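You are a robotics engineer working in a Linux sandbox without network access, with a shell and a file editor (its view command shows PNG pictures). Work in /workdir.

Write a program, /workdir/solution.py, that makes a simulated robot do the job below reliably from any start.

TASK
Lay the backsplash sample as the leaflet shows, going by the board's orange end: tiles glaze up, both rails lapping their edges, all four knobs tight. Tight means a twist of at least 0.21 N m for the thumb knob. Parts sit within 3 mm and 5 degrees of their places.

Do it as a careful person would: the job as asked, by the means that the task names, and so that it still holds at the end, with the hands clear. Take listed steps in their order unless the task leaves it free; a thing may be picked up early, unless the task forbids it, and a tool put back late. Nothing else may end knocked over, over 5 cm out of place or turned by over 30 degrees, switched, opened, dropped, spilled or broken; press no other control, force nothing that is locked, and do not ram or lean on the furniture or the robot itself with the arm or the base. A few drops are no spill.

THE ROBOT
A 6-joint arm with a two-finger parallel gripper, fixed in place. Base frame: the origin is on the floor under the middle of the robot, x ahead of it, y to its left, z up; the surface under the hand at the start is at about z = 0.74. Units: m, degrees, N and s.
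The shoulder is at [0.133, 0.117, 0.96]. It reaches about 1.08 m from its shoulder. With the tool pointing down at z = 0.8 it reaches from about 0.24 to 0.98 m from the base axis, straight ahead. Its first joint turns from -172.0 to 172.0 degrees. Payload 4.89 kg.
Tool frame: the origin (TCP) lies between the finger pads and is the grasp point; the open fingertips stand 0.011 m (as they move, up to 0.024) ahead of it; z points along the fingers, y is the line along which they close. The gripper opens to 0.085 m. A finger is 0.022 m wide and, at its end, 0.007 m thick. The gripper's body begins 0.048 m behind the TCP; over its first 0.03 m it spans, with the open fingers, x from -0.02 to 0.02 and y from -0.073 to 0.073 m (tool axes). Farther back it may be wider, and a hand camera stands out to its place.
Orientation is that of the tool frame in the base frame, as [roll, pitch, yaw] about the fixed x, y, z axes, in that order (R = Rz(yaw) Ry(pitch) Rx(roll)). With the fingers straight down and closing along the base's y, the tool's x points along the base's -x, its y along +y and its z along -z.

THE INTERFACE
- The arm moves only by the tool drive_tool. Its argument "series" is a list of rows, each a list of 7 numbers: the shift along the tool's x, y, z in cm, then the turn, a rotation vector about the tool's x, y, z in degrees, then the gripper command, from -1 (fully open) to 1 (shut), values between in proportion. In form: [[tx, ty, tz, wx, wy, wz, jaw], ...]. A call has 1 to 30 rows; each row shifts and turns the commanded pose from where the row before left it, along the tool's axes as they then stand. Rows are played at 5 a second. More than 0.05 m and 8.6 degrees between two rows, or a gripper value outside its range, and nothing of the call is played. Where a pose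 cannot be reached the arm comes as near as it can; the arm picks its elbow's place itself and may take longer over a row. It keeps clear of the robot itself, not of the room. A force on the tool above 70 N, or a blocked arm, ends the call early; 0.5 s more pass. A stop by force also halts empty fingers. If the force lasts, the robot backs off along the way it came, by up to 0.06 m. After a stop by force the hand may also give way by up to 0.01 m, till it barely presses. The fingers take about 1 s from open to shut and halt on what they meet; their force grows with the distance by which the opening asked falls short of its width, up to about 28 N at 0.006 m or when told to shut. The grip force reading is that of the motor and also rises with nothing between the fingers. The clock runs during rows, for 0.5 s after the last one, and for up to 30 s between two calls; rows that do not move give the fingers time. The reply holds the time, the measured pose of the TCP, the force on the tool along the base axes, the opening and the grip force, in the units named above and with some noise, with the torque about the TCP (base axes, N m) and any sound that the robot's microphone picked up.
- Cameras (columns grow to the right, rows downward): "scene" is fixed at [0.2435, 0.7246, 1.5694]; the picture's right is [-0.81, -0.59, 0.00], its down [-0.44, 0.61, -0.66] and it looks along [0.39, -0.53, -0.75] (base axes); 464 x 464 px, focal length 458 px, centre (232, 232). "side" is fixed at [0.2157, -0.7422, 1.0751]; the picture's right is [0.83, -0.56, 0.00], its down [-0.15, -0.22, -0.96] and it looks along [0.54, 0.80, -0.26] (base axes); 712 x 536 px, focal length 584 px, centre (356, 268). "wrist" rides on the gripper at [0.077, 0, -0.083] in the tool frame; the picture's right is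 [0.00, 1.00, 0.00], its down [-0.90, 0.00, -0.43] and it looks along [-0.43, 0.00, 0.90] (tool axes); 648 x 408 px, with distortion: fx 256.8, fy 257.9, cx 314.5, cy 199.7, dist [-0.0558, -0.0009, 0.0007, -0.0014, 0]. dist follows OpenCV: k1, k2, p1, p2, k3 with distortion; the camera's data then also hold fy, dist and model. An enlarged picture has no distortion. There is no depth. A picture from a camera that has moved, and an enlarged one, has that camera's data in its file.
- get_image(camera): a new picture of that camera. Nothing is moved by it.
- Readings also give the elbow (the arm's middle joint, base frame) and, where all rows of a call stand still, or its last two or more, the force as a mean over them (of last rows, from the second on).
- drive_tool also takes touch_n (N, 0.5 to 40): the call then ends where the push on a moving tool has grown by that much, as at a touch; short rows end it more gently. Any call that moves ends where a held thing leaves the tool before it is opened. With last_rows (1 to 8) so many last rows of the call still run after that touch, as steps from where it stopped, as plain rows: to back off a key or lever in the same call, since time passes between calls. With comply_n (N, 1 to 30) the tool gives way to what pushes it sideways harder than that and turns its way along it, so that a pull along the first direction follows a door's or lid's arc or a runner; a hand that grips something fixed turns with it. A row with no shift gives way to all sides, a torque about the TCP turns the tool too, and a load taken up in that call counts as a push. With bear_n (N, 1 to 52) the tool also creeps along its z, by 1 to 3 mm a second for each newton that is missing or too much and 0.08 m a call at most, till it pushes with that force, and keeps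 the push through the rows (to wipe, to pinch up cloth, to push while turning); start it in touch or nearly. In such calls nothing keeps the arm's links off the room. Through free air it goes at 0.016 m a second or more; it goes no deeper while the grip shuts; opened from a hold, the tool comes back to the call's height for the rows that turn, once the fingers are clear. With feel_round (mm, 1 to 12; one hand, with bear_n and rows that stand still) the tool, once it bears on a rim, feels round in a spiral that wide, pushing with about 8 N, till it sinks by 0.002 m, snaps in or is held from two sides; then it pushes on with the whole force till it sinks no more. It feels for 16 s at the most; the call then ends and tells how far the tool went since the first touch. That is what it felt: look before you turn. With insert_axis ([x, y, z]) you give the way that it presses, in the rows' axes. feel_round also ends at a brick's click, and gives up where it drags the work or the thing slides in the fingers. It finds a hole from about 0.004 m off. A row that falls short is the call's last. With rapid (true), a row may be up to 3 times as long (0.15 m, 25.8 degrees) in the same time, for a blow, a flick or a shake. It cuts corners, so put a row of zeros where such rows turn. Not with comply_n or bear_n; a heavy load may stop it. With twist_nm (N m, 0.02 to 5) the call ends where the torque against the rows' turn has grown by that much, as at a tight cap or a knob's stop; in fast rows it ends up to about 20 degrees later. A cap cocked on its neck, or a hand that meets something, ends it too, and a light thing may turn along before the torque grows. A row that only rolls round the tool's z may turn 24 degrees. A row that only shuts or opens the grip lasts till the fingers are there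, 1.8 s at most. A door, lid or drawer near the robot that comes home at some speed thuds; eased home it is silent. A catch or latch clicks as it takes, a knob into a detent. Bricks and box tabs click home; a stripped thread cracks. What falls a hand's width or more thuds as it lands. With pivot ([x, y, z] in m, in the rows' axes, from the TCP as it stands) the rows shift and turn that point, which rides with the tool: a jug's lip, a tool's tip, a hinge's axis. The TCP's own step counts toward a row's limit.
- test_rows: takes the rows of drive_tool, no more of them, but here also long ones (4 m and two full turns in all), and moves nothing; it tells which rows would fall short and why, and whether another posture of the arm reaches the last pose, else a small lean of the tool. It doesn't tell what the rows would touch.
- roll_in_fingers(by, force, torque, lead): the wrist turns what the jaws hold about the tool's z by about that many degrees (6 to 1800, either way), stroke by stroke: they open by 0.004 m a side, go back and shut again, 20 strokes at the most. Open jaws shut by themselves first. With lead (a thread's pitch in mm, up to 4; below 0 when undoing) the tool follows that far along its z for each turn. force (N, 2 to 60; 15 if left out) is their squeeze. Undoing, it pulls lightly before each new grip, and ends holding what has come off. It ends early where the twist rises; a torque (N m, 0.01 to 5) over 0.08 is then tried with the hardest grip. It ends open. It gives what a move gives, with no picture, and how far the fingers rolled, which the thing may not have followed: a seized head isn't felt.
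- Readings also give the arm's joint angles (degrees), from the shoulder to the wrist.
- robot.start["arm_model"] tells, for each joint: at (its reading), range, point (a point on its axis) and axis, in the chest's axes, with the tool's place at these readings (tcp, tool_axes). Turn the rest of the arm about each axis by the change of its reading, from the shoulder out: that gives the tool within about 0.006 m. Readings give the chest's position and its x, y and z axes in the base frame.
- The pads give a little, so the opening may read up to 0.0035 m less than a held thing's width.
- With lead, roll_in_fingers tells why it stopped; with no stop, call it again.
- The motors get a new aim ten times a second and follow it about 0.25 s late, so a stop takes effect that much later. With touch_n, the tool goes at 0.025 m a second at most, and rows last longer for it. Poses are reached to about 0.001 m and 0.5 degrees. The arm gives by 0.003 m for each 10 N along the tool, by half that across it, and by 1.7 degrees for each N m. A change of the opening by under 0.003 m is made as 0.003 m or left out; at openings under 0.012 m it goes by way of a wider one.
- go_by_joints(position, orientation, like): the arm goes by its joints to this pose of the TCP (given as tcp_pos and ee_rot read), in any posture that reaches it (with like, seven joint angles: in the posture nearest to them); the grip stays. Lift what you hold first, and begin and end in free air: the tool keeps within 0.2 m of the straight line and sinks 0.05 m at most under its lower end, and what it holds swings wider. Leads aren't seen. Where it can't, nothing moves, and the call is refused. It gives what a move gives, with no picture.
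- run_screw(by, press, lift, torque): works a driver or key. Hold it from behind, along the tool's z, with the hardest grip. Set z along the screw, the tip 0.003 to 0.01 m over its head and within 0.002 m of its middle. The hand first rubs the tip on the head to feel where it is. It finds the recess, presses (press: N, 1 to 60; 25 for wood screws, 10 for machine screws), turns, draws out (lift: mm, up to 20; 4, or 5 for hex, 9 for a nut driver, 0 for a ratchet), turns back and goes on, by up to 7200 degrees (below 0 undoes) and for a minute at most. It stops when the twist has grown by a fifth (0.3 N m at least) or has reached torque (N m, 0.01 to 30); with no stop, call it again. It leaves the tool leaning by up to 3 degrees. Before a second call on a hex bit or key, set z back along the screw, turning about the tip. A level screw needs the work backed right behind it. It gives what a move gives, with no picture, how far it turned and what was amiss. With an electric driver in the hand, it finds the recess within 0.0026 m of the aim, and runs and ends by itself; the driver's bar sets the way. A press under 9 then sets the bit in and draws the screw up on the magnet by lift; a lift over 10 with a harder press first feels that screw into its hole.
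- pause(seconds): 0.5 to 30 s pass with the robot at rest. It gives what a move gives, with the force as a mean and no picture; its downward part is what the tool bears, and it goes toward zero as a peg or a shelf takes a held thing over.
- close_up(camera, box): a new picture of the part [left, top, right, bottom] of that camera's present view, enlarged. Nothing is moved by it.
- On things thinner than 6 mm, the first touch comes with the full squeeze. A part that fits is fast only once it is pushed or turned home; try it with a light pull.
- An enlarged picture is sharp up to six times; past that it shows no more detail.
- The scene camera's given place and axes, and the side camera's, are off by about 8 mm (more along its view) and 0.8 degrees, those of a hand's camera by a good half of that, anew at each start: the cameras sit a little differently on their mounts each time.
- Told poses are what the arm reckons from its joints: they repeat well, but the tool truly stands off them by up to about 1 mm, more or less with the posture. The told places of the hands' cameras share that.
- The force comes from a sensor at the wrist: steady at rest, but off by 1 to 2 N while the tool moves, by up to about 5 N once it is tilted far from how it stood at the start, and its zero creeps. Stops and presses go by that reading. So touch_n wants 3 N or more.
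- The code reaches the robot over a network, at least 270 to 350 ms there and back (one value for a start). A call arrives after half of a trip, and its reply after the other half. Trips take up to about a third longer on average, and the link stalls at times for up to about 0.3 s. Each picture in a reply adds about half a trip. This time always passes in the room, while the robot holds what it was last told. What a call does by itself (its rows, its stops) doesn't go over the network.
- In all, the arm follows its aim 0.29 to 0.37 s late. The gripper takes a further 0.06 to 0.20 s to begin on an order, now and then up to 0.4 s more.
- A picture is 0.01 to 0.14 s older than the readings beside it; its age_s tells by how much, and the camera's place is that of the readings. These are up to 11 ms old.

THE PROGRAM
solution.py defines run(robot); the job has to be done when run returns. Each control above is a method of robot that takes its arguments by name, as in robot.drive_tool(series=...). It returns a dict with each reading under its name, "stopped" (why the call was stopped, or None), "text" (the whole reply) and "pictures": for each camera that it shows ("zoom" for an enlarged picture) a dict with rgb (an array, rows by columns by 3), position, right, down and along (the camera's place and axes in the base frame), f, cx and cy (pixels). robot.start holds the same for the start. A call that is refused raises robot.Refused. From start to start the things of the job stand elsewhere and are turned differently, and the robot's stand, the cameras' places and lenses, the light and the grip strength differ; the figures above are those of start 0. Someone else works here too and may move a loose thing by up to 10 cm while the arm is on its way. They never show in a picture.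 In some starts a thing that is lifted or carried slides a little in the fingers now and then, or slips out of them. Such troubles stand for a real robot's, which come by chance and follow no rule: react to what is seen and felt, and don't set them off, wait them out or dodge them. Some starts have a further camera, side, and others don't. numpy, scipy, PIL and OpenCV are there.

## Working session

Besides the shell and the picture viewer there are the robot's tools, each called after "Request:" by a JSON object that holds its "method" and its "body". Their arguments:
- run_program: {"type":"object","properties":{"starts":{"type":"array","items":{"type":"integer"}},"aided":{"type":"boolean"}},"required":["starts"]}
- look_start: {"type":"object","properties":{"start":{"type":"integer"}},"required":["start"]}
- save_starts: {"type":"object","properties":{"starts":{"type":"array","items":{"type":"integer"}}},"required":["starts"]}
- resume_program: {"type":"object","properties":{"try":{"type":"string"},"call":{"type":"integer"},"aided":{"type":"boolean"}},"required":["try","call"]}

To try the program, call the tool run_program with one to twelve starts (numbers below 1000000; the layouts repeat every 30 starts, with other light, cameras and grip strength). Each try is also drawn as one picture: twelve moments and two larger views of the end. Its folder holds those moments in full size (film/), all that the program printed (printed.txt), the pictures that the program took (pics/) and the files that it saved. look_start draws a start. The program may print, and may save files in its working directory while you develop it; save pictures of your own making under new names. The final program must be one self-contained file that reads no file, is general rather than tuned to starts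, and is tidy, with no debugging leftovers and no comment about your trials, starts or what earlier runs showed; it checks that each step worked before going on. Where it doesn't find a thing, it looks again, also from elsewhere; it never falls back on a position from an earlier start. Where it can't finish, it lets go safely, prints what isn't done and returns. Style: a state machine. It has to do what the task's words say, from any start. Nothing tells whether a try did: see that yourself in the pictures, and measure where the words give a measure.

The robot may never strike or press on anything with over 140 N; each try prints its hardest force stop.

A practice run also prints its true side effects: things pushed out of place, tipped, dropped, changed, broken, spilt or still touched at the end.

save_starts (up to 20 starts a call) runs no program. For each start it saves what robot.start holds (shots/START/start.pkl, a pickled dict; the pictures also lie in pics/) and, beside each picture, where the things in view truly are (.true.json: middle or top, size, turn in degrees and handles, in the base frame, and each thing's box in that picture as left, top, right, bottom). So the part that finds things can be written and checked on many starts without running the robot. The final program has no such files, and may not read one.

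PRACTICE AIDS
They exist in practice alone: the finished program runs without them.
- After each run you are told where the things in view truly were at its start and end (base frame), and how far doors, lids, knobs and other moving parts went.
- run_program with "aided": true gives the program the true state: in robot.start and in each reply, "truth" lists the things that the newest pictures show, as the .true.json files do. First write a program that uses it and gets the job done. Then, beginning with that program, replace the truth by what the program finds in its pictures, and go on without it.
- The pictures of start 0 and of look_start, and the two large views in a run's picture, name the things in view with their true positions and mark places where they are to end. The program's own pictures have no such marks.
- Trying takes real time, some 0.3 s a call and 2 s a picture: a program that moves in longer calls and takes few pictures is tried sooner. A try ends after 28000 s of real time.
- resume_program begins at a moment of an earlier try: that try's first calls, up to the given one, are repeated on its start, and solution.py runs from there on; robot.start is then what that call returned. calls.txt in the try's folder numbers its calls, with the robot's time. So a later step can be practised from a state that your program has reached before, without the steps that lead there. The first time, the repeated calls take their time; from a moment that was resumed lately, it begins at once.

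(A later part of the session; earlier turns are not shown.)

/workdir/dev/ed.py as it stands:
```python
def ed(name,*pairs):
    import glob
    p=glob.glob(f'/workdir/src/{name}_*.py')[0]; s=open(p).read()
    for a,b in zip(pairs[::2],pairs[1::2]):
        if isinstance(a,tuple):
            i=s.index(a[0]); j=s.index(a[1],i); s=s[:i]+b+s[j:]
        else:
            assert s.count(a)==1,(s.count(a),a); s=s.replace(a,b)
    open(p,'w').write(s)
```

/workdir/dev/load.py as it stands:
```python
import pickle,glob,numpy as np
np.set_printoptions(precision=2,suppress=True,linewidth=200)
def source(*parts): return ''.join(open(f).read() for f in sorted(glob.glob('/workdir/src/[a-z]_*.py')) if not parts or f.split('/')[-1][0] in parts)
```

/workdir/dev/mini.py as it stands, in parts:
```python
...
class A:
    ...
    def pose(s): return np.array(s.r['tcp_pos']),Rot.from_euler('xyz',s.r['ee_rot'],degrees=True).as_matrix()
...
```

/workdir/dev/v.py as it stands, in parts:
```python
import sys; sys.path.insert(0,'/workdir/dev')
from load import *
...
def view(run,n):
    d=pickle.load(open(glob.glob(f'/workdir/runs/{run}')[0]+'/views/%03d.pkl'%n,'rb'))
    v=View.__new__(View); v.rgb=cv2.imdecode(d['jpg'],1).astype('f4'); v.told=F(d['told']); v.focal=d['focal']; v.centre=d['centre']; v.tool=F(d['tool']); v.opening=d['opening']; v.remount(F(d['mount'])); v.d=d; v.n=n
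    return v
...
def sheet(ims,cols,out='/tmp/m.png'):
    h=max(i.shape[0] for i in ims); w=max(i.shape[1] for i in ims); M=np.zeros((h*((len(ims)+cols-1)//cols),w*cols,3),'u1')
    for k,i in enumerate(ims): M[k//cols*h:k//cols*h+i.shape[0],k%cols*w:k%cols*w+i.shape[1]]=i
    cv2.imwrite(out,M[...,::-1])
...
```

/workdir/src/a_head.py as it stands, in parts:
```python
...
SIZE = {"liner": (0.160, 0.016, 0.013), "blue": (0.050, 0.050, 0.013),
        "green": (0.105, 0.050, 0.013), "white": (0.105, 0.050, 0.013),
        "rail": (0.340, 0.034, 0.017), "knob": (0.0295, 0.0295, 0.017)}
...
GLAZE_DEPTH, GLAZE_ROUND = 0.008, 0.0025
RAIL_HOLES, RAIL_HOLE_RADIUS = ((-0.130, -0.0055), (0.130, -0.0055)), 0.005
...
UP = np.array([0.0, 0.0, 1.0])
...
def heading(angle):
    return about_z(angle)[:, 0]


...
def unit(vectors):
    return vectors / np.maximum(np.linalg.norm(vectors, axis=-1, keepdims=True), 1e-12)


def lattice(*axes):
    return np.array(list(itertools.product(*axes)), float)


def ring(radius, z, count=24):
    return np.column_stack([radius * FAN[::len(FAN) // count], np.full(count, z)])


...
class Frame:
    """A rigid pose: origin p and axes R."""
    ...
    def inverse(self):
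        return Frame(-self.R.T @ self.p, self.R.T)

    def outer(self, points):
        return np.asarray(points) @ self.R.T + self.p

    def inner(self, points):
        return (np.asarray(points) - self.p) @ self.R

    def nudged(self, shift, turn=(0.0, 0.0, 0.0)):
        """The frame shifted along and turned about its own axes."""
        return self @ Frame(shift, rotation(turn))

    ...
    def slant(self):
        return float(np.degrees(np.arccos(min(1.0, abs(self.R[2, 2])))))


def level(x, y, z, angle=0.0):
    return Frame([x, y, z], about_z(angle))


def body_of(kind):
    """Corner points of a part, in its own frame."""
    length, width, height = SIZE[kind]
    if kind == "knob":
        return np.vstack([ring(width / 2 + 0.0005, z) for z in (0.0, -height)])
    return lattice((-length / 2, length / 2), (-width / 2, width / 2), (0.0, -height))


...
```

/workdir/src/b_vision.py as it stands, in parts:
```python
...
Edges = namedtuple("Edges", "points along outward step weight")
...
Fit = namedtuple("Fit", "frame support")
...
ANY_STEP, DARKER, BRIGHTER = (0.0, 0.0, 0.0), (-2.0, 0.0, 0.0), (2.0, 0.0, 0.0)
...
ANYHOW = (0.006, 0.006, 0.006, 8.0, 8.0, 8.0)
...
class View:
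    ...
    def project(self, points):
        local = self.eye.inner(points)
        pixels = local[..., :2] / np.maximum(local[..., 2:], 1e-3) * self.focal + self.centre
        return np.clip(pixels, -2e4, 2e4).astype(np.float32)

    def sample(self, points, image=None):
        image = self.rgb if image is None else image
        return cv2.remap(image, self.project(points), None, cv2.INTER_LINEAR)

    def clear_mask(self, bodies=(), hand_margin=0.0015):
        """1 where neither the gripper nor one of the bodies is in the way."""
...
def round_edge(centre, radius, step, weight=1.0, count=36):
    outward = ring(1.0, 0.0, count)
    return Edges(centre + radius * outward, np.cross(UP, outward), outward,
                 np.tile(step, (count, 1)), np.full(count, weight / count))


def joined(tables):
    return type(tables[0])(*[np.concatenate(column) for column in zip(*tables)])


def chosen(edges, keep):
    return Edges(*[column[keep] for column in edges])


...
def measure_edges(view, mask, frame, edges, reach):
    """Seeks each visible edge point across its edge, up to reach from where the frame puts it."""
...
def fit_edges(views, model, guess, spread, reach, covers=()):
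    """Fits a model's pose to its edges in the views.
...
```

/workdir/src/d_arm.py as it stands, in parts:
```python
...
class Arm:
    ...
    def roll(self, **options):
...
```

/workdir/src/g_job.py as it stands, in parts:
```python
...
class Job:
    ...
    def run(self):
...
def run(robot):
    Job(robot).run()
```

View /tmp/m.png

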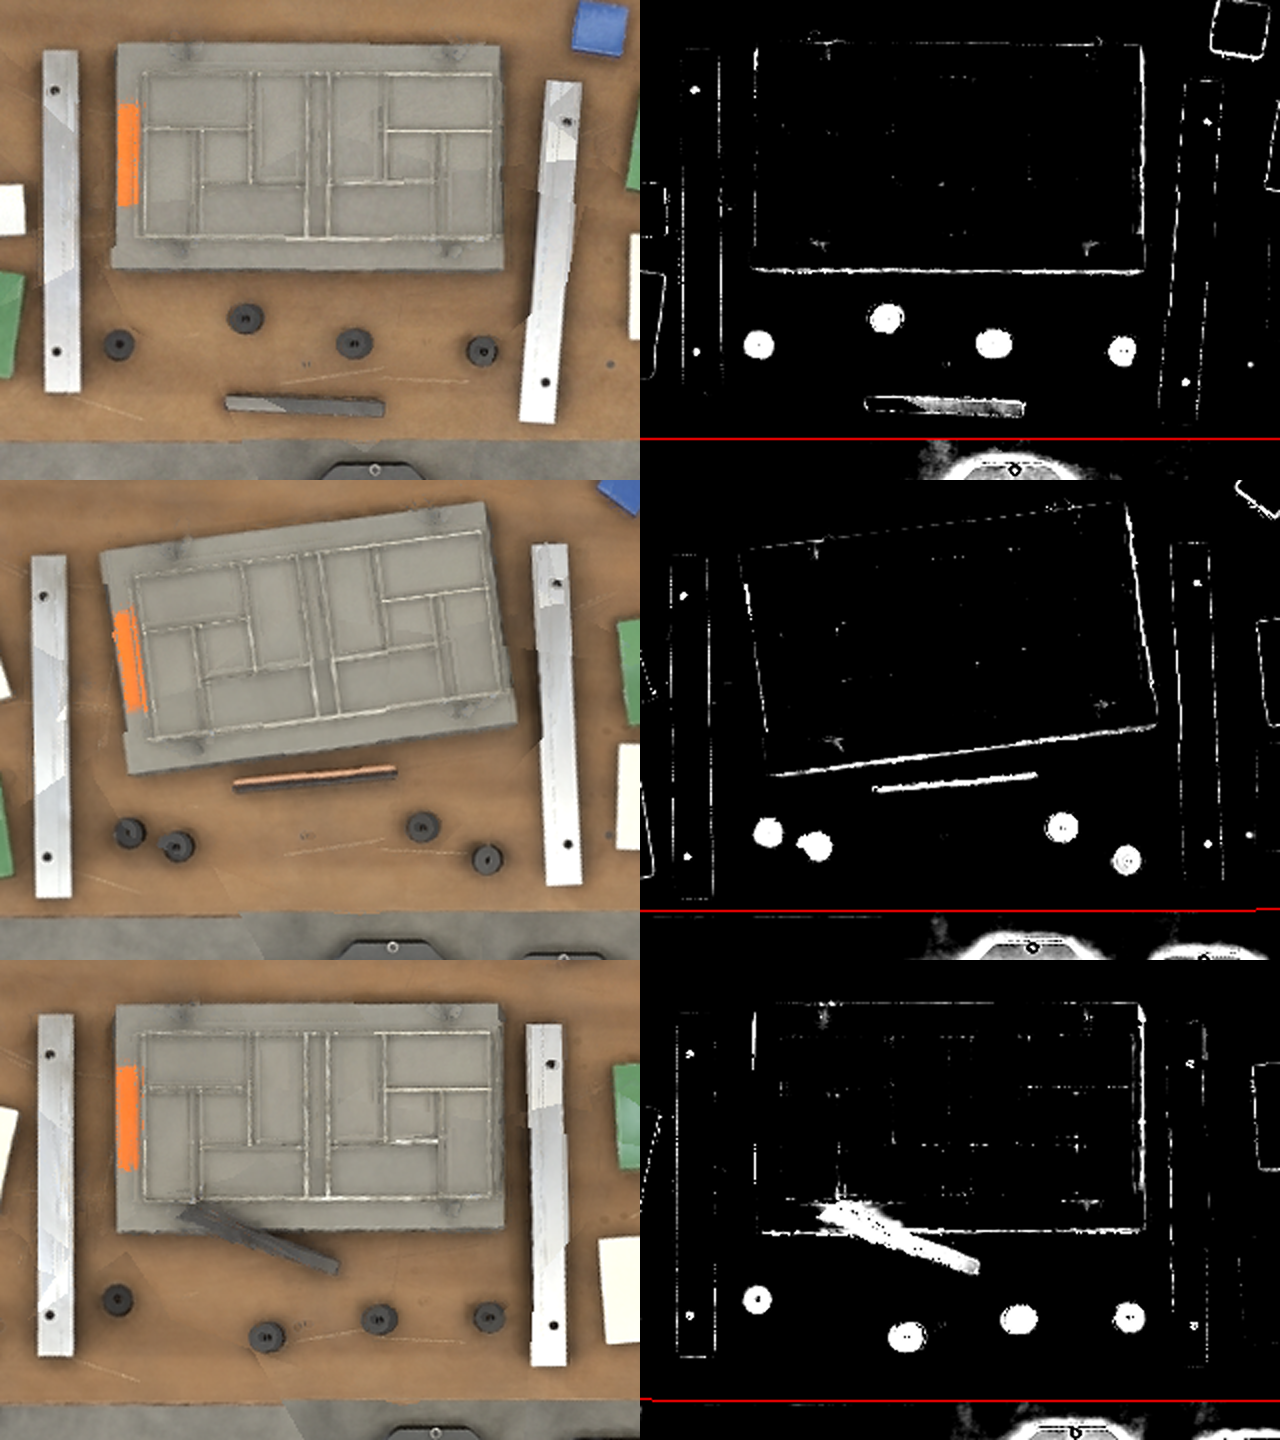

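```bash
cd /workdir && f(){ grep -v "settle\|choose\|^ *[0-9.]* \(survey\|find_board\|measure_board\|recover\|map_parts\|make_plan\)\|fit board\|cpu" runs/015_start$1/log.txt | sed -n "/$2/,\$p" | cut -c1-250 | head -$3; }; echo 92; f 92 "DEVDROP rail" 60 | grep -v "fit \(white\|green\|blue\|liner\)"; echo 94; f 94 "DEVDROP knob" 22; echo 100; f 100 "DEVDROP knob at .0.804" 22
```

```text
92
 2303.1 TROUBLE align DEVDROP rail at [0.729, 0.178, 0.829] w 0.0468
 2347.8     loose [('knob', [0.59, -0.084, 0.757], 0), ('knob', [0.664, -0.06, 0.757], 0), ('rail', [0.744, 0.264, 0.757], 26), ('knob', [0.878, 0.036, 0.78], 0), ('knob', [0.826, 0.036, 0.78], 0)] leaflet [1.048, 0.056, 0.74] 6 z 0.7401
 2347.8 review 12 rail call 1115
 2356.2     fit rail v [305, 306] sup 1.00 d [-0.34, 0.2, -0.0] [0.0, 0.0, 0.19] at [0.9085, 0.0375, 0.7771] 92.2
 2356.2 check 0 liner call 1119
 2359.0 TROUBLE check the fingertips can't get at the liner part w 0.0852
 2402.2     loose [('knob', [0.664, -0.06, 0.757], 0), ('knob', [0.59, -0.084, 0.757], 0), ('rail', [0.744, 0.264, 0.757], 28), ('knob', [0.588, 0.204, 0.757], 0), ('liner', [0.812, 0.032, 0.776], 0), ('knob', [0.838, 0.036, 0.78], 0)] leaflet [1.048
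 2402.2 check 0 liner call 1142
 2417.4     feel -0.17 xy [0.1, -0.2] F [0.8, 3.2, 2.3] T [-0.43, 0.24, -0.2]
 2417.4 review 0 liner call 1148
 2426.9     fit rail v [319, 320] sup 1.00 d [-0.44, 0.21, -0.0] [0.0, 0.0, 0.19] at [0.9084, 0.0371, 0.7771] 92.2
 2426.9 inspect 12 rail call 1154
 2429.9     fit best knob v [321] sup 0.00 d [0.0, 0.0, 0.0] [0.0, 0.0, 0.0] at [0.838, 0.036, 0.7801] 0.0
 2439.3     fit best knob v [321, 322, 323] sup 0.00 d [0.0, 0.0, 0.0] [0.0, 0.0, 0.0] at [0.838, 0.036, 0.7801] 0.0
 2439.3     plan rail [0.744, 0.264, 0.757] 0.142 (0, 0.04, 0.006) [62.0, 36.0, 0.0] []
 2439.3 inspect 12 rail call 1160
 2446.1     fit best rail v [324, 325] sup 0.65 d [-6.93, -1.78, -0.0] [0.0, 0.0, 1.71] at [0.7387, 0.2592, 0.7571] 29.7
 2455.9     fit best rail v [324, 325, 326, 327] sup 0.85 d [-9.25, 0.26, 15.37] [-8.93, 4.43, 1.23] at [0.7357, 0.2599, 0.7725] 28.8
 2455.9     fit knob v [324, 325, 326, 327] sup 0.94 d [0.52, -4.58, 0.0] [0.0, 0.0, -0.0] at [0.5885, 0.1994, 0.7571] -0.0
 2455.9     plan rail [0.736, 0.26, 0.772] 0.000 (0, 0.0, 0.006) None []
 2455.9 pick 12 rail call 1168
 2462.8     fit rail v [328] sup 0.53 d [0.0, -0.12, 0.03] [0.01, 0.01, -0.08] at [0.7358, 0.2598, 0.7725] 28.7
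 2469.6 TROUBLE pick the rail part isn't in the fingers as it should be w 0.0231
 2519.9     loose [('knob', [0.59, -0.084, 0.757], 0), ('knob', [0.664, -0.06, 0.757], 0), ('rail', [0.74, 0.264, 0.757], 28), ('knob', [0.876, 0.036, 0.78], 0), ('knob', [0.792, 0.034, 0.78], 0)] leaflet [1.048, 0.056, 0.74] 6 z 0.7401
 2519.9 review 12 rail call 1198
 2528.2     fit rail v [339, 340] sup 1.00 d [-0.42, 0.24, -0.0] [0.0, 0.0, 0.24] at [0.9082, 0.0371, 0.7771] 92.2
94
 1488.2 TROUBLE align DEVDROP knob at [0.651, -0.119, 0.827] w 0.0397
 1534.4     loose [('knob', [0.644, 0.198, 0.757], 0), ('knob', [0.644, -0.036, 0.757], 0), ('knob', [0.544, 0.09, 0.757], 0), ('knob', [0.876, 0.048, 0.78], 0)] leaflet [1.032, -0.016, 0.74] 4 z 0.74
 1534.4 inspect 13 knob call 722
 1539.2     fit best knob v [165] sup 0.00 d [0.0, 0.0, 0.0] [0.0, 0.0, 0.0] at [0.876, 0.048, 0.78] 0.0
 1548.9     fit best knob v [165, 166, 167] sup 0.00 d [0.0, 0.0, 0.0] [0.0, 0.0, 0.0] at [0.876, 0.048, 0.78] 0.0
 1548.9     plan knob [0.644, -0.036, 0.757] 0.000 (0, 0.0, 0.009) None []
 1548.9 inspect 13 knob call 728
 1553.0     fit best knob v [168] sup 0.92 d [0.05, -1.2, -0.0] [0.0, 0.0, -0.0] at [0.644, -0.0372, 0.757] -0.0
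 1553.0     plan knob [0.644, -0.037, 0.757] 0.000 (0, 0.0, 0.009) None []
 1553.0 pick 13 knob call 730
 1557.5     fit knob v [169] sup 0.92 d [-0.33, 0.15, -0.0] [-0.0, 0.0, -0.0] at [0.6437, -0.0371, 0.757] -0.0
 1562.7 TROUBLE pick the fingers land on something at the knob part w 0.0375
 1609.5     loose [('knob', [0.644, 0.198, 0.757], 0), ('knob', [0.644, -0.038, 0.757], 0), ('knob', [0.544, 0.088, 0.757], 0), ('knob', [0.758, 0.056, 0.78], 0)] leaflet [1.032, -0.016, 0.74] 4 z 0.74
 1609.5 inspect 13 knob call 758
 1613.6     fit best knob v [180] sup 0.00 d [0.0, 0.0, 0.0] [0.0, 0.0, 0.0] at [0.758, 0.056, 0.78] 0.0
 1623.3     fit best knob v [180, 181, 182] sup 0.00 d [0.0, 0.0, 0.0] [0.0, 0.0, 0.0] at [0.758, 0.056, 0.78] 0.0
 1623.3     plan knob [0.644, -0.038, 0.757] 0.000 (0, 0.0, 0.009) None []
 1623.3 inspect 13 knob call 764
 1627.4     fit best knob v [183] sup 0.90 d [-0.2, 0.74, -0.0] [-0.0, 0.0, -0.0] at [0.6438, -0.0373, 0.757] -0.0
 1627.4     plan knob [0.644, -0.037, 0.757] 0.000 (0, 0.0, 0.009) None []
 1627.4 pick 13 knob call 766
 1631.8     fit knob v [184] sup 0.93 d [-0.0, 0.48, -0.0] [-0.0, 0.0, -0.0] at [0.6438, -0.0368, 0.757] -0.0
100
 3276.1 TROUBLE align DEVDROP knob at [0.804, -0.129, 0.833] w 0.0413
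 3322.2     loose [('knob', [0.866, 0.118, 0.757], 0)] leaflet [0.92, -0.068, 0.74] 2 z 0.7403
 3322.2     plan knob [0.866, 0.118, 0.757] 0.074 (0, 0.0, 0.009) [23.0, -8.0, 0.0] []
 3322.2 inspect 16 knob call 1352
 3328.3     fit best knob v [363] sup 0.00 d [0.0, 0.0, 0.0] [0.0, 0.0, 0.0] at [0.866, 0.118, 0.7573] 0.0
 3337.9     fit best knob v [363, 364, 365] sup 0.68 d [-4.54, 2.82, -0.99] [1.27, 0.24, 0.0] at [0.8615, 0.1208, 0.7563] 0.0
 3337.9     fit knob v [363, 364, 365] sup 0.39 d [1.26, -3.23, -0.0] [0.0, 0.0, -0.0] at [0.8627, 0.1176, 0.7573] 0.0
 3337.9 TROUBLE inspect the knob part isn't where it was seen w 0.0853
 3382.0     loose [('knob', [0.788, -0.116, 0.78], 0)] leaflet [0.92, -0.068, 0.74] 2 z 0.7403
 3382.0 inspect 16 knob call 1379
 3386.1     fit best knob v [376] sup 0.00 d [0.0, 0.0, 0.0] [0.0, 0.0, 0.0] at [0.788, -0.116, 0.7803] 0.0
 3395.7     fit best knob v [376, 377, 378] sup 0.00 d [0.0, 0.0, 0.0] [0.0, 0.0, 0.0] at [0.788, -0.116, 0.7803] 0.0
 3395.7 TROUBLE make_plan no knob part shows w 0.0853
 3440.5     loose [('knob', [0.788, -0.116, 0.78], 0)] leaflet [0.92, -0.068, 0.74] 2 z 0.7403
 3440.5 inspect 16 knob call 1406
 3444.7     fit best knob v [389] sup 0.00 d [0.0, 0.0, 0.0] [0.0, 0.0, 0.0] at [0.788, -0.116, 0.7803] 0.0
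 3454.3     fit best knob v [389, 390, 391] sup 0.00 d [0.0, 0.0, 0.0] [0.0, 0.0, 0.0] at [0.788, -0.116, 0.7803] 0.0
 3454.3 TROUBLE make_plan no knob part shows w 0.0853
 3498.2     loose [('knob', [0.868, 0.118, 0.757], 0)] leaflet [0.92, -0.068, 0.74] 2 z 0.7403
 3498.2     plan knob [0.868, 0.118, 0.757] 0.074 (0, 0.0, 0.009) [21.0, -12.0, 0.0] []
 3498.2 inspect 16 knob call 1433
 3504.7     fit best knob v [402] sup 0.64 d [-0.35, -0.1, -0.0] [-0.0, 0.0, 0.0] at [0.8676, 0.1179, 0.7573] 0.0
```

```bash
cd /workdir && python - <<'E'
import sys; sys.path.insert(0,'/workdir/dev')
from v import *
def crop(run,n,p,r=110,sc=2):
    v=view(run,n); c=v.project(np.array(p)).astype(int); im=np.pad(v.rgb.astype('u1'),((r,r),(r,r),(0,0)))
    c=np.clip(c,0,np.array(v.rgb.shape[1::-1])-1)
    im=cv2.resize(im[c[1]:c[1]+2*r,c[0]:c[0]+2*r],(380,380),interpolation=cv2.INTER_CUBIC); cv2.putText(im,f'{run[4:]} {n}',(4,14),0,.5,(0,255,255),1); return im
print(view('015_start94',168).rgb.shape, view('015_start94',169).rgb.shape)
ims=[crop('015_start94',168,[.644,-.037,.757],150),crop('015_start94',169,[.644,-.037,.757],150),crop('015_start100',376,[.785,-.116,.78],150),crop('015_start100',377,[.785,-.116,.78],150),
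crop('015_start92',326,[.736,.26,.77],300),crop('015_start92',327,[.736,.26,.77],300),crop('015_start98',26,[.6,.235,.77],280),crop('015_start98',27,[.6,.235,.77],280)]
sheet(ims,4)
E
```

```text
(411, 648, 3) (411, 648, 3)
```

View /tmp/m.png

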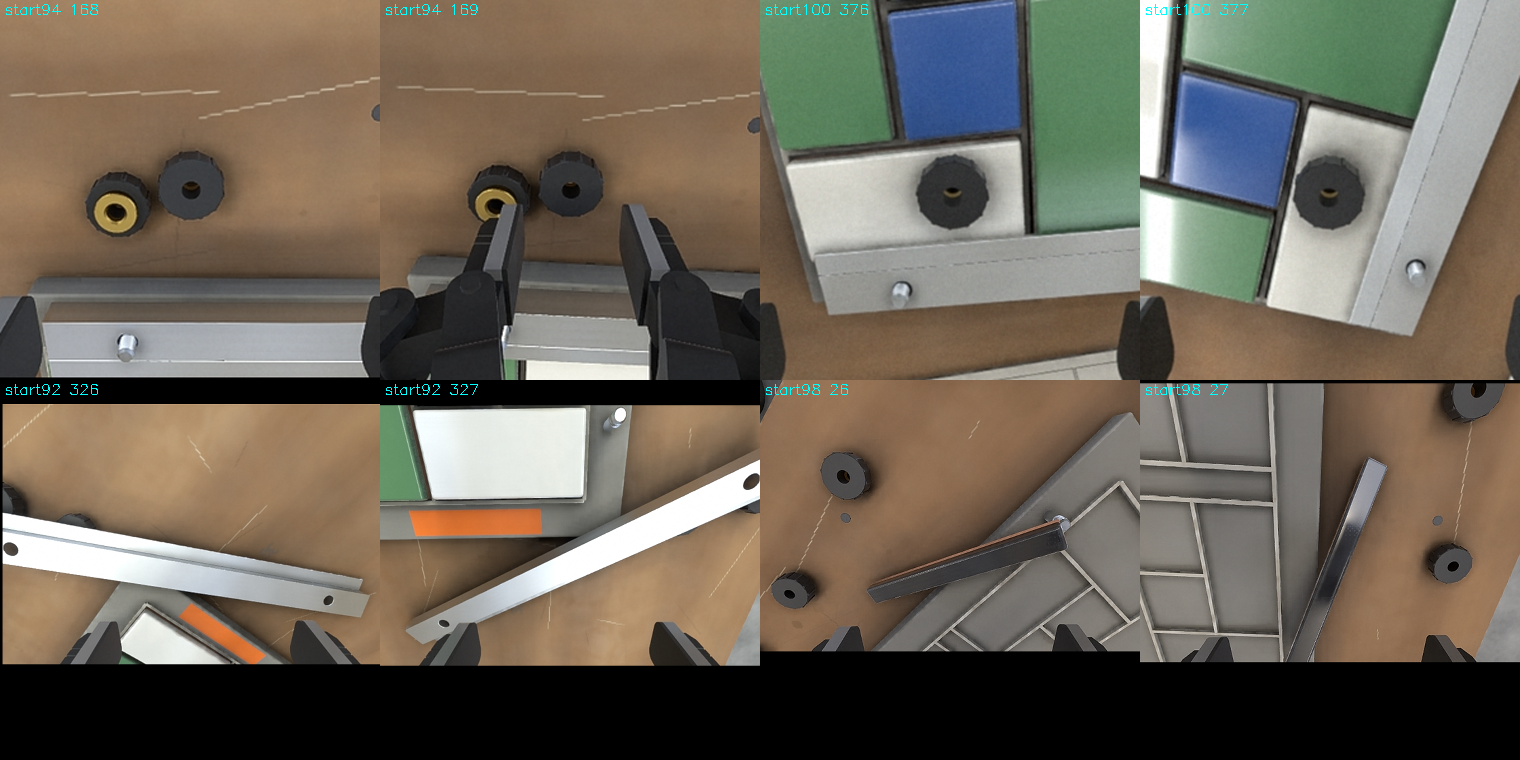

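```bash
cd /workdir && cp -r src src_bak1 && cat > /tmp/e4.py <<'E'
import sys; sys.path.insert(0,'/workdir/dev')
from ed import ed
ed('a','''KNOB_BORE_RADIUS, KNOB_GRIP_HEIGHT = 0.0042, 0.012
''','''RAIL_LIP_WIDTH, RAIL_LIP_THICK = 0.011, 0.004
KNOB_BORE_RADIUS, KNOB_COLLAR_RADIUS, KNOB_GRIP_HEIGHT = 0.0042, 0.0095, 0.012
''',
('class Part:','def seat_of'),'''def attitude_of(up):
    """Axes, in a part's frame, of the face that looks most nearly this way: z out of it, x along it."""
    axis = np.argmax(abs(up))
    normal, along = np.sign(up[axis]) * np.eye(3)[axis], np.eye(3)[2 if axis == 0 else 0]
    return np.column_stack([along, np.cross(normal, along), normal])


def upper_face(kind, attitude):
    """Frame and size of the block that the fingers can grip of a part lying in this attitude."""
    length, width, height = SIZE[kind]
    lip = RAIL_LIP_WIDTH if kind == "rail" and attitude[2, 2] < 1 else 0.0
    block = lattice((-length / 2, length / 2), (-width / 2, width / 2 - lip),
                    (0.0, -KNOB_GRIP_HEIGHT if kind == "knob" else -height)) @ attitude
    return Frame(attitude @ [*block.mean(axis=0)[:2], block[:, 2].max()], attitude), np.ptp(block, axis=0)


class Part:
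    def __init__(self, kind, frame):
        self.kind, self.frame = kind, frame
        self.measured = False  # whether the frame is known well enough to grip the part

    @property
    def body(self):
        return self.frame.outer(body_of(self.kind))

    @property
    def attitude(self):
        return attitude_of(self.frame.R[2])

    @property
    def upright(self):
        return self.attitude[2, 2] > 0

    @property
    def on_end(self):
        return self.attitude[0, 2] != 0

    @property
    def top(self):
        return self.frame @ upper_face(self.kind, self.attitude)[0]


def resting(kind, attitude, x, y, floor, angle):
    """A part that lies in an attitude on a level floor, with the middle of its upper face at x, y."""
    frame = level(x, y, 0.0, angle) @ upper_face(kind, attitude)[0].inverse()
    return Part(kind, Frame(frame.p + (floor - frame.outer(body_of(kind))[:, 2].min()) * UP, frame.R))


''',
'''        return np.vstack([ring(width / 2 + 0.0005, z) for z in (0.0, -height)])''',
'''        return np.vstack([ring(width / 2, z) for z in (0.0, -height)])''')
ed('b',
'''Fit = namedtuple("Fit", "frame support")
''','''Fit = namedtuple("Fit", "frame support")
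Piece = namedtuple("Piece", "normals offsets rounding warm points along faces weight")
''',
'''def board_edges(eye):''','''def prism(outline, top, bottom, rounding=0.0, warm=False):
    """A convex piece of a part: its faces, and points along its edges with the two faces at each."""
    upper, lower = [np.column_stack([outline[:, :2], np.full(len(outline), z)]) for z in (top, bottom)]
    ahead = np.roll(upper, -1, axis=0) - upper
    sides, rows = unit(np.cross(ahead, UP)), []
    for i, side in enumerate(sides):
        for start, span, other in ((upper[i], ahead[i], UP), (lower[i], ahead[i], -UP),
                                   (upper[i], lower[i] - upper[i], sides[i - 1])):
            length = np.linalg.norm(span)
            count = int(np.clip(length / 0.004, 1, 24))
            rows += [(start + (k + 0.5) / count * span, span / length, (side, other), length ** 0.7 / count)
                     for k in range(count)]
    return Piece(np.vstack([sides, UP, -UP]), np.append(np.sum(sides * upper, axis=1), [top, -bottom]),
                 rounding, warm, *map(np.array, zip(*rows)))


def pieces_of(kind):
    """A part as convex pieces; clay and brass are warm in colour."""
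    length, width, height = SIZE[kind]
    if kind == "knob":
        return [prism(ring(width / 2, 0.0, 16), 0.0, -KNOB_GRIP_HEIGHT),
                prism(ring(KNOB_COLLAR_RADIUS, 0.0, 16), -KNOB_GRIP_HEIGHT, -height, warm=True)]
    outline = np.array([(-1, -1), (1, -1), (1, 1), (-1, 1)]) * [length / 2, width / 2]
    if kind == "rail":
        crease = width / 2 - RAIL_LIP_WIDTH
        return [prism(np.minimum(outline, [length, crease]), 0.0, -height),
                prism(np.maximum(outline, [-length, crease]), 0.0, -RAIL_LIP_THICK)]
    return [prism(outline, 0.0, -GLAZE_DEPTH, GLAZE_ROUND / 2), prism(outline, -GLAZE_DEPTH, -height, warm=True)]


PIECES = {kind: pieces_of(kind) for kind in SIZE}


def in_sight(points, eye, piece):
    """For each point, whether its line to the eye passes the piece by."""
    room, speed = piece.offsets - points @ piece.normals.T, unit(eye - points) @ piece.normals.T
    meets = room / np.where(speed == 0, 1e-9, speed)
    enters = np.where(speed < 0, meets, 0.0).max(axis=1).clip(0)
    return np.where(speed >= 0, meets, np.inf).min(axis=1) < enters + 0.0005


def solid_edges(kind, eye):
    """The edges of a part that show from an eye on any side of it, in the part's frame."""
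    edges = []
    for piece, other in itertools.permutations(PIECES[kind]):
        rays, corner = unit(eye - piece.points), piece.faces.sum(axis=1)
        facing = (np.einsum("nc,nfc->nf", rays, piece.faces) > 0).sum(axis=1)
        outward = unit(np.cross(piece.along, rays))
        outward *= np.sign(np.sum(outward * corner, axis=1, keepdims=True))
        crease = (facing == 2) & (np.linalg.norm(corner, axis=1) < 1.5) & (piece.rounding == 0)
        edges.append(chosen(Edges(piece.points + piece.rounding * (outward - corner), piece.along, outward,
                                  np.zeros_like(outward), piece.weight * np.where(crease, 0.3, 1.0)),
                            ((facing == 1) | crease) & in_sight(piece.points, eye, other)))
    holes, radius = {"rail": (RAIL_HOLES, RAIL_HOLE_RADIUS), "knob": ([(0, 0)], KNOB_BORE_RADIUS)}.get(kind, ([], 0))
    z = 0.0 if eye[2] > 0 else -SIZE[kind][2]
    return joined(edges + [round_edge([x, y, z], radius, ANY_STEP, 0.1, 12) for x, y in holes
                           if abs(unit(eye - [x, y, z])[2]) > 0.4])


def board_edges(eye):''',
('def fit_part(','def best_fit'),'''def fit_part(views, kind, guess, spread, reach, covers=()):
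    """Fits a part's pose; the spread is along and about the axes of its upper face."""
    part = Part(kind, guess)
    edges_of = part_edges if part.upright else solid_edges
    spread = (np.reshape(spread, (2, 3)) @ abs(part.attitude).T).ravel()
    return fit_edges(views, lambda eye: edges_of(kind, eye), guess, spread, reach, covers)


''',
'''def has_colour(''','''def right_way_up(views, kind, frame):
    """The share of a part's visible surface that is warm or not, as it should be in this pose."""
    agrees = []
    for view, (piece, other) in itertools.product(views, itertools.permutations(PIECES[kind])):
        eye = frame.inner(view.eye.p)
        points = (piece.points[:, None] - 0.002 * piece.faces[:, ::-1]).reshape(-1, 3)
        shown = np.sum(unit(eye - points) * piece.faces.reshape(-1, 3), axis=1) > 0.5
        points = frame.outer(points[shown & in_sight(points, eye, other)])[None]
        if points.size:
            red, green, blue = view.sample(points)[view.sample(points, view.clear_mask()) > 0.99].T
            agrees += list((red - blue > 0.12 * (red + green + blue)) == piece.warm)
    return float(np.mean(agrees)) if agrees else 0.0


def search_pose(views, part, table_z):
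    """The best fit near a roughly known place, with the part on any face, at any height and slant."""
    kind, place, fits = part.kind, part.top, []
    ways = [(UP, 0), (-UP, 0)] + {
        "knob": [(heading(0), turn) for turn in range(0, 360, 45)], "liner": [(heading(90), 0), (heading(90), 180)],
        "rail": [(UP, 180), (-UP, 180), (heading(90), 0), (heading(90), 180)]}.get(kind, [])
    tilts = [np.zeros(3)] + [side * min(20, 2 / size) * axis for side in (1, -1)
                             for size, axis in zip(SIZE[kind], np.eye(3)[1::-1]) if size > 0.04]
    for (up, turn), rise, tilt in itertools.product(ways, np.arange(0, 0.05, 0.011), tilts):
        guess = resting(kind, attitude_of(up), *place.p[:2], table_z + rise, place.angle + turn)
        frame = guess.top.nudged(np.zeros(3), tilt) @ guess.top.inverse() @ guess.frame
        fits.append(fit_edges(views, lambda eye: solid_edges(kind, eye), frame, ANYHOW, 0.009))
    fits = [fit_edges(views, lambda eye: solid_edges(kind, eye), fit.frame, ANYHOW, reach)
            for fit in sorted(fits, key=lambda fit: -fit.support)[:12] for reach in (0.003, 0.006)]
    return max((Fit(fit.frame, fit.support * right_way_up(views, kind, fit.frame)) for fit in fits
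                if fit.frame.outer(body_of(kind))[:, 2].min() > table_z - 0.004),
               key=lambda fit: fit.support, default=Fit(part.frame, 0.0))


def has_colour(''')
E
python /tmp/e4.py && cat > dev/t15.py <<'E'
# search_pose on saved views: run:views:kind:x,y,angle
import sys,time; sys.path.insert(0,'/workdir/dev')
from v import *
import v as V
def drawS(v,f,kind,r=170):
    e=solid_edges(kind,f.inner(v.eye.p)); im=cv2.resize(v.rgb.astype('u1'),None,fx=2,fy=2,interpolation=cv2.INTER_CUBIC)
    P,A,O,_,W,S=measure_edges(v,v.clear_mask(),f,e,.0012)
    for p,o,w,s in zip(v.project(P),O,W,S): cv2.circle(im,tuple(np.round((p+.5)*2-.5).astype(int)),1,(255,255,0) if w>.1 and abs(o)<.0006*s else (255,0,0),-1)
    q=v.project(f.outer(body_of(kind)))*2; q=np.clip(q,0,im.shape[1::-1]); c=((q.min(0)+q.max(0))/2).astype(int); r=int(np.ptp(q,axis=0).max()/2+30)
    im=np.pad(im,((r,r),(r,r),(0,0)))[c[1]:c[1]+2*r,c[0]:c[0]+2*r]
    return cv2.resize(im,(400,400),interpolation=cv2.INTER_AREA)
if __name__=='__main__':
  ims=[]
  for a in sys.argv[1:]:
    run,ns,kind,g=a.split(':'); vs=[view(run,n) for n in eval(ns+',')]; x,y,an=eval(g); z=vs[0].d['z']
    t=time.time(); f=search_pose(vs,Part(kind,level(x,y,z+SIZE[kind][2],an)),z); p=Part(kind,f.frame)
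    print(a,'%.2f'%f.support,'colour %.2f'%right_way_up(vs,kind,f.frame),'mid',p.body.mean(0).round(4)*1000,'up',f.frame.R[2],'ang %.1f'%p.top.angle,'low %.1f'%(1000*(p.body[:,2].min()-z)),'%.1fs'%(time.time()-t))
    ims+=[drawS(v,f.frame,kind) for v in (vs*4)[:4]]
  sheet(ims,4)
E
python dev/t15.py 015_start92:324,325,326,327:rail:.744,.264,28 015_start98:25,26,27:liner:.602,.24,70 015_start100:376,377,378:knob:.788,-.116,0 015_start94:168,169,183:knob:.655,-.068,0
```

```text
015_start92:324,325,326,327:rail:.744,.264,28 0.95 colour 1.00 mid [735.8 258.6 764. ] up [ 0.08 -0.13 -0.99] ang -151.2 low -0.0 10.4s
015_start98:25,26,27:liner:.602,.24,70 0.85 colour 1.00 mid [598.5 234.9 770.3] up [ 0.31 -0.08  0.95] ang 70.7 low -0.7 6.3s
015_start100:376,377,378:knob:.788,-.116,0 0.95 colour 1.00 mid [ 783.5 -115.1  782.3] up [-0.04  0.01  1.  ] ang 0.2 low 32.9 2.9s
015_start94:168,169,183:knob:.655,-.068,0 0.84 colour 0.95 mid [649.8 -71.5 756.3] up [ 0.08  0.03 -1.  ] ang 0.5 low 6.5 3.2s
```

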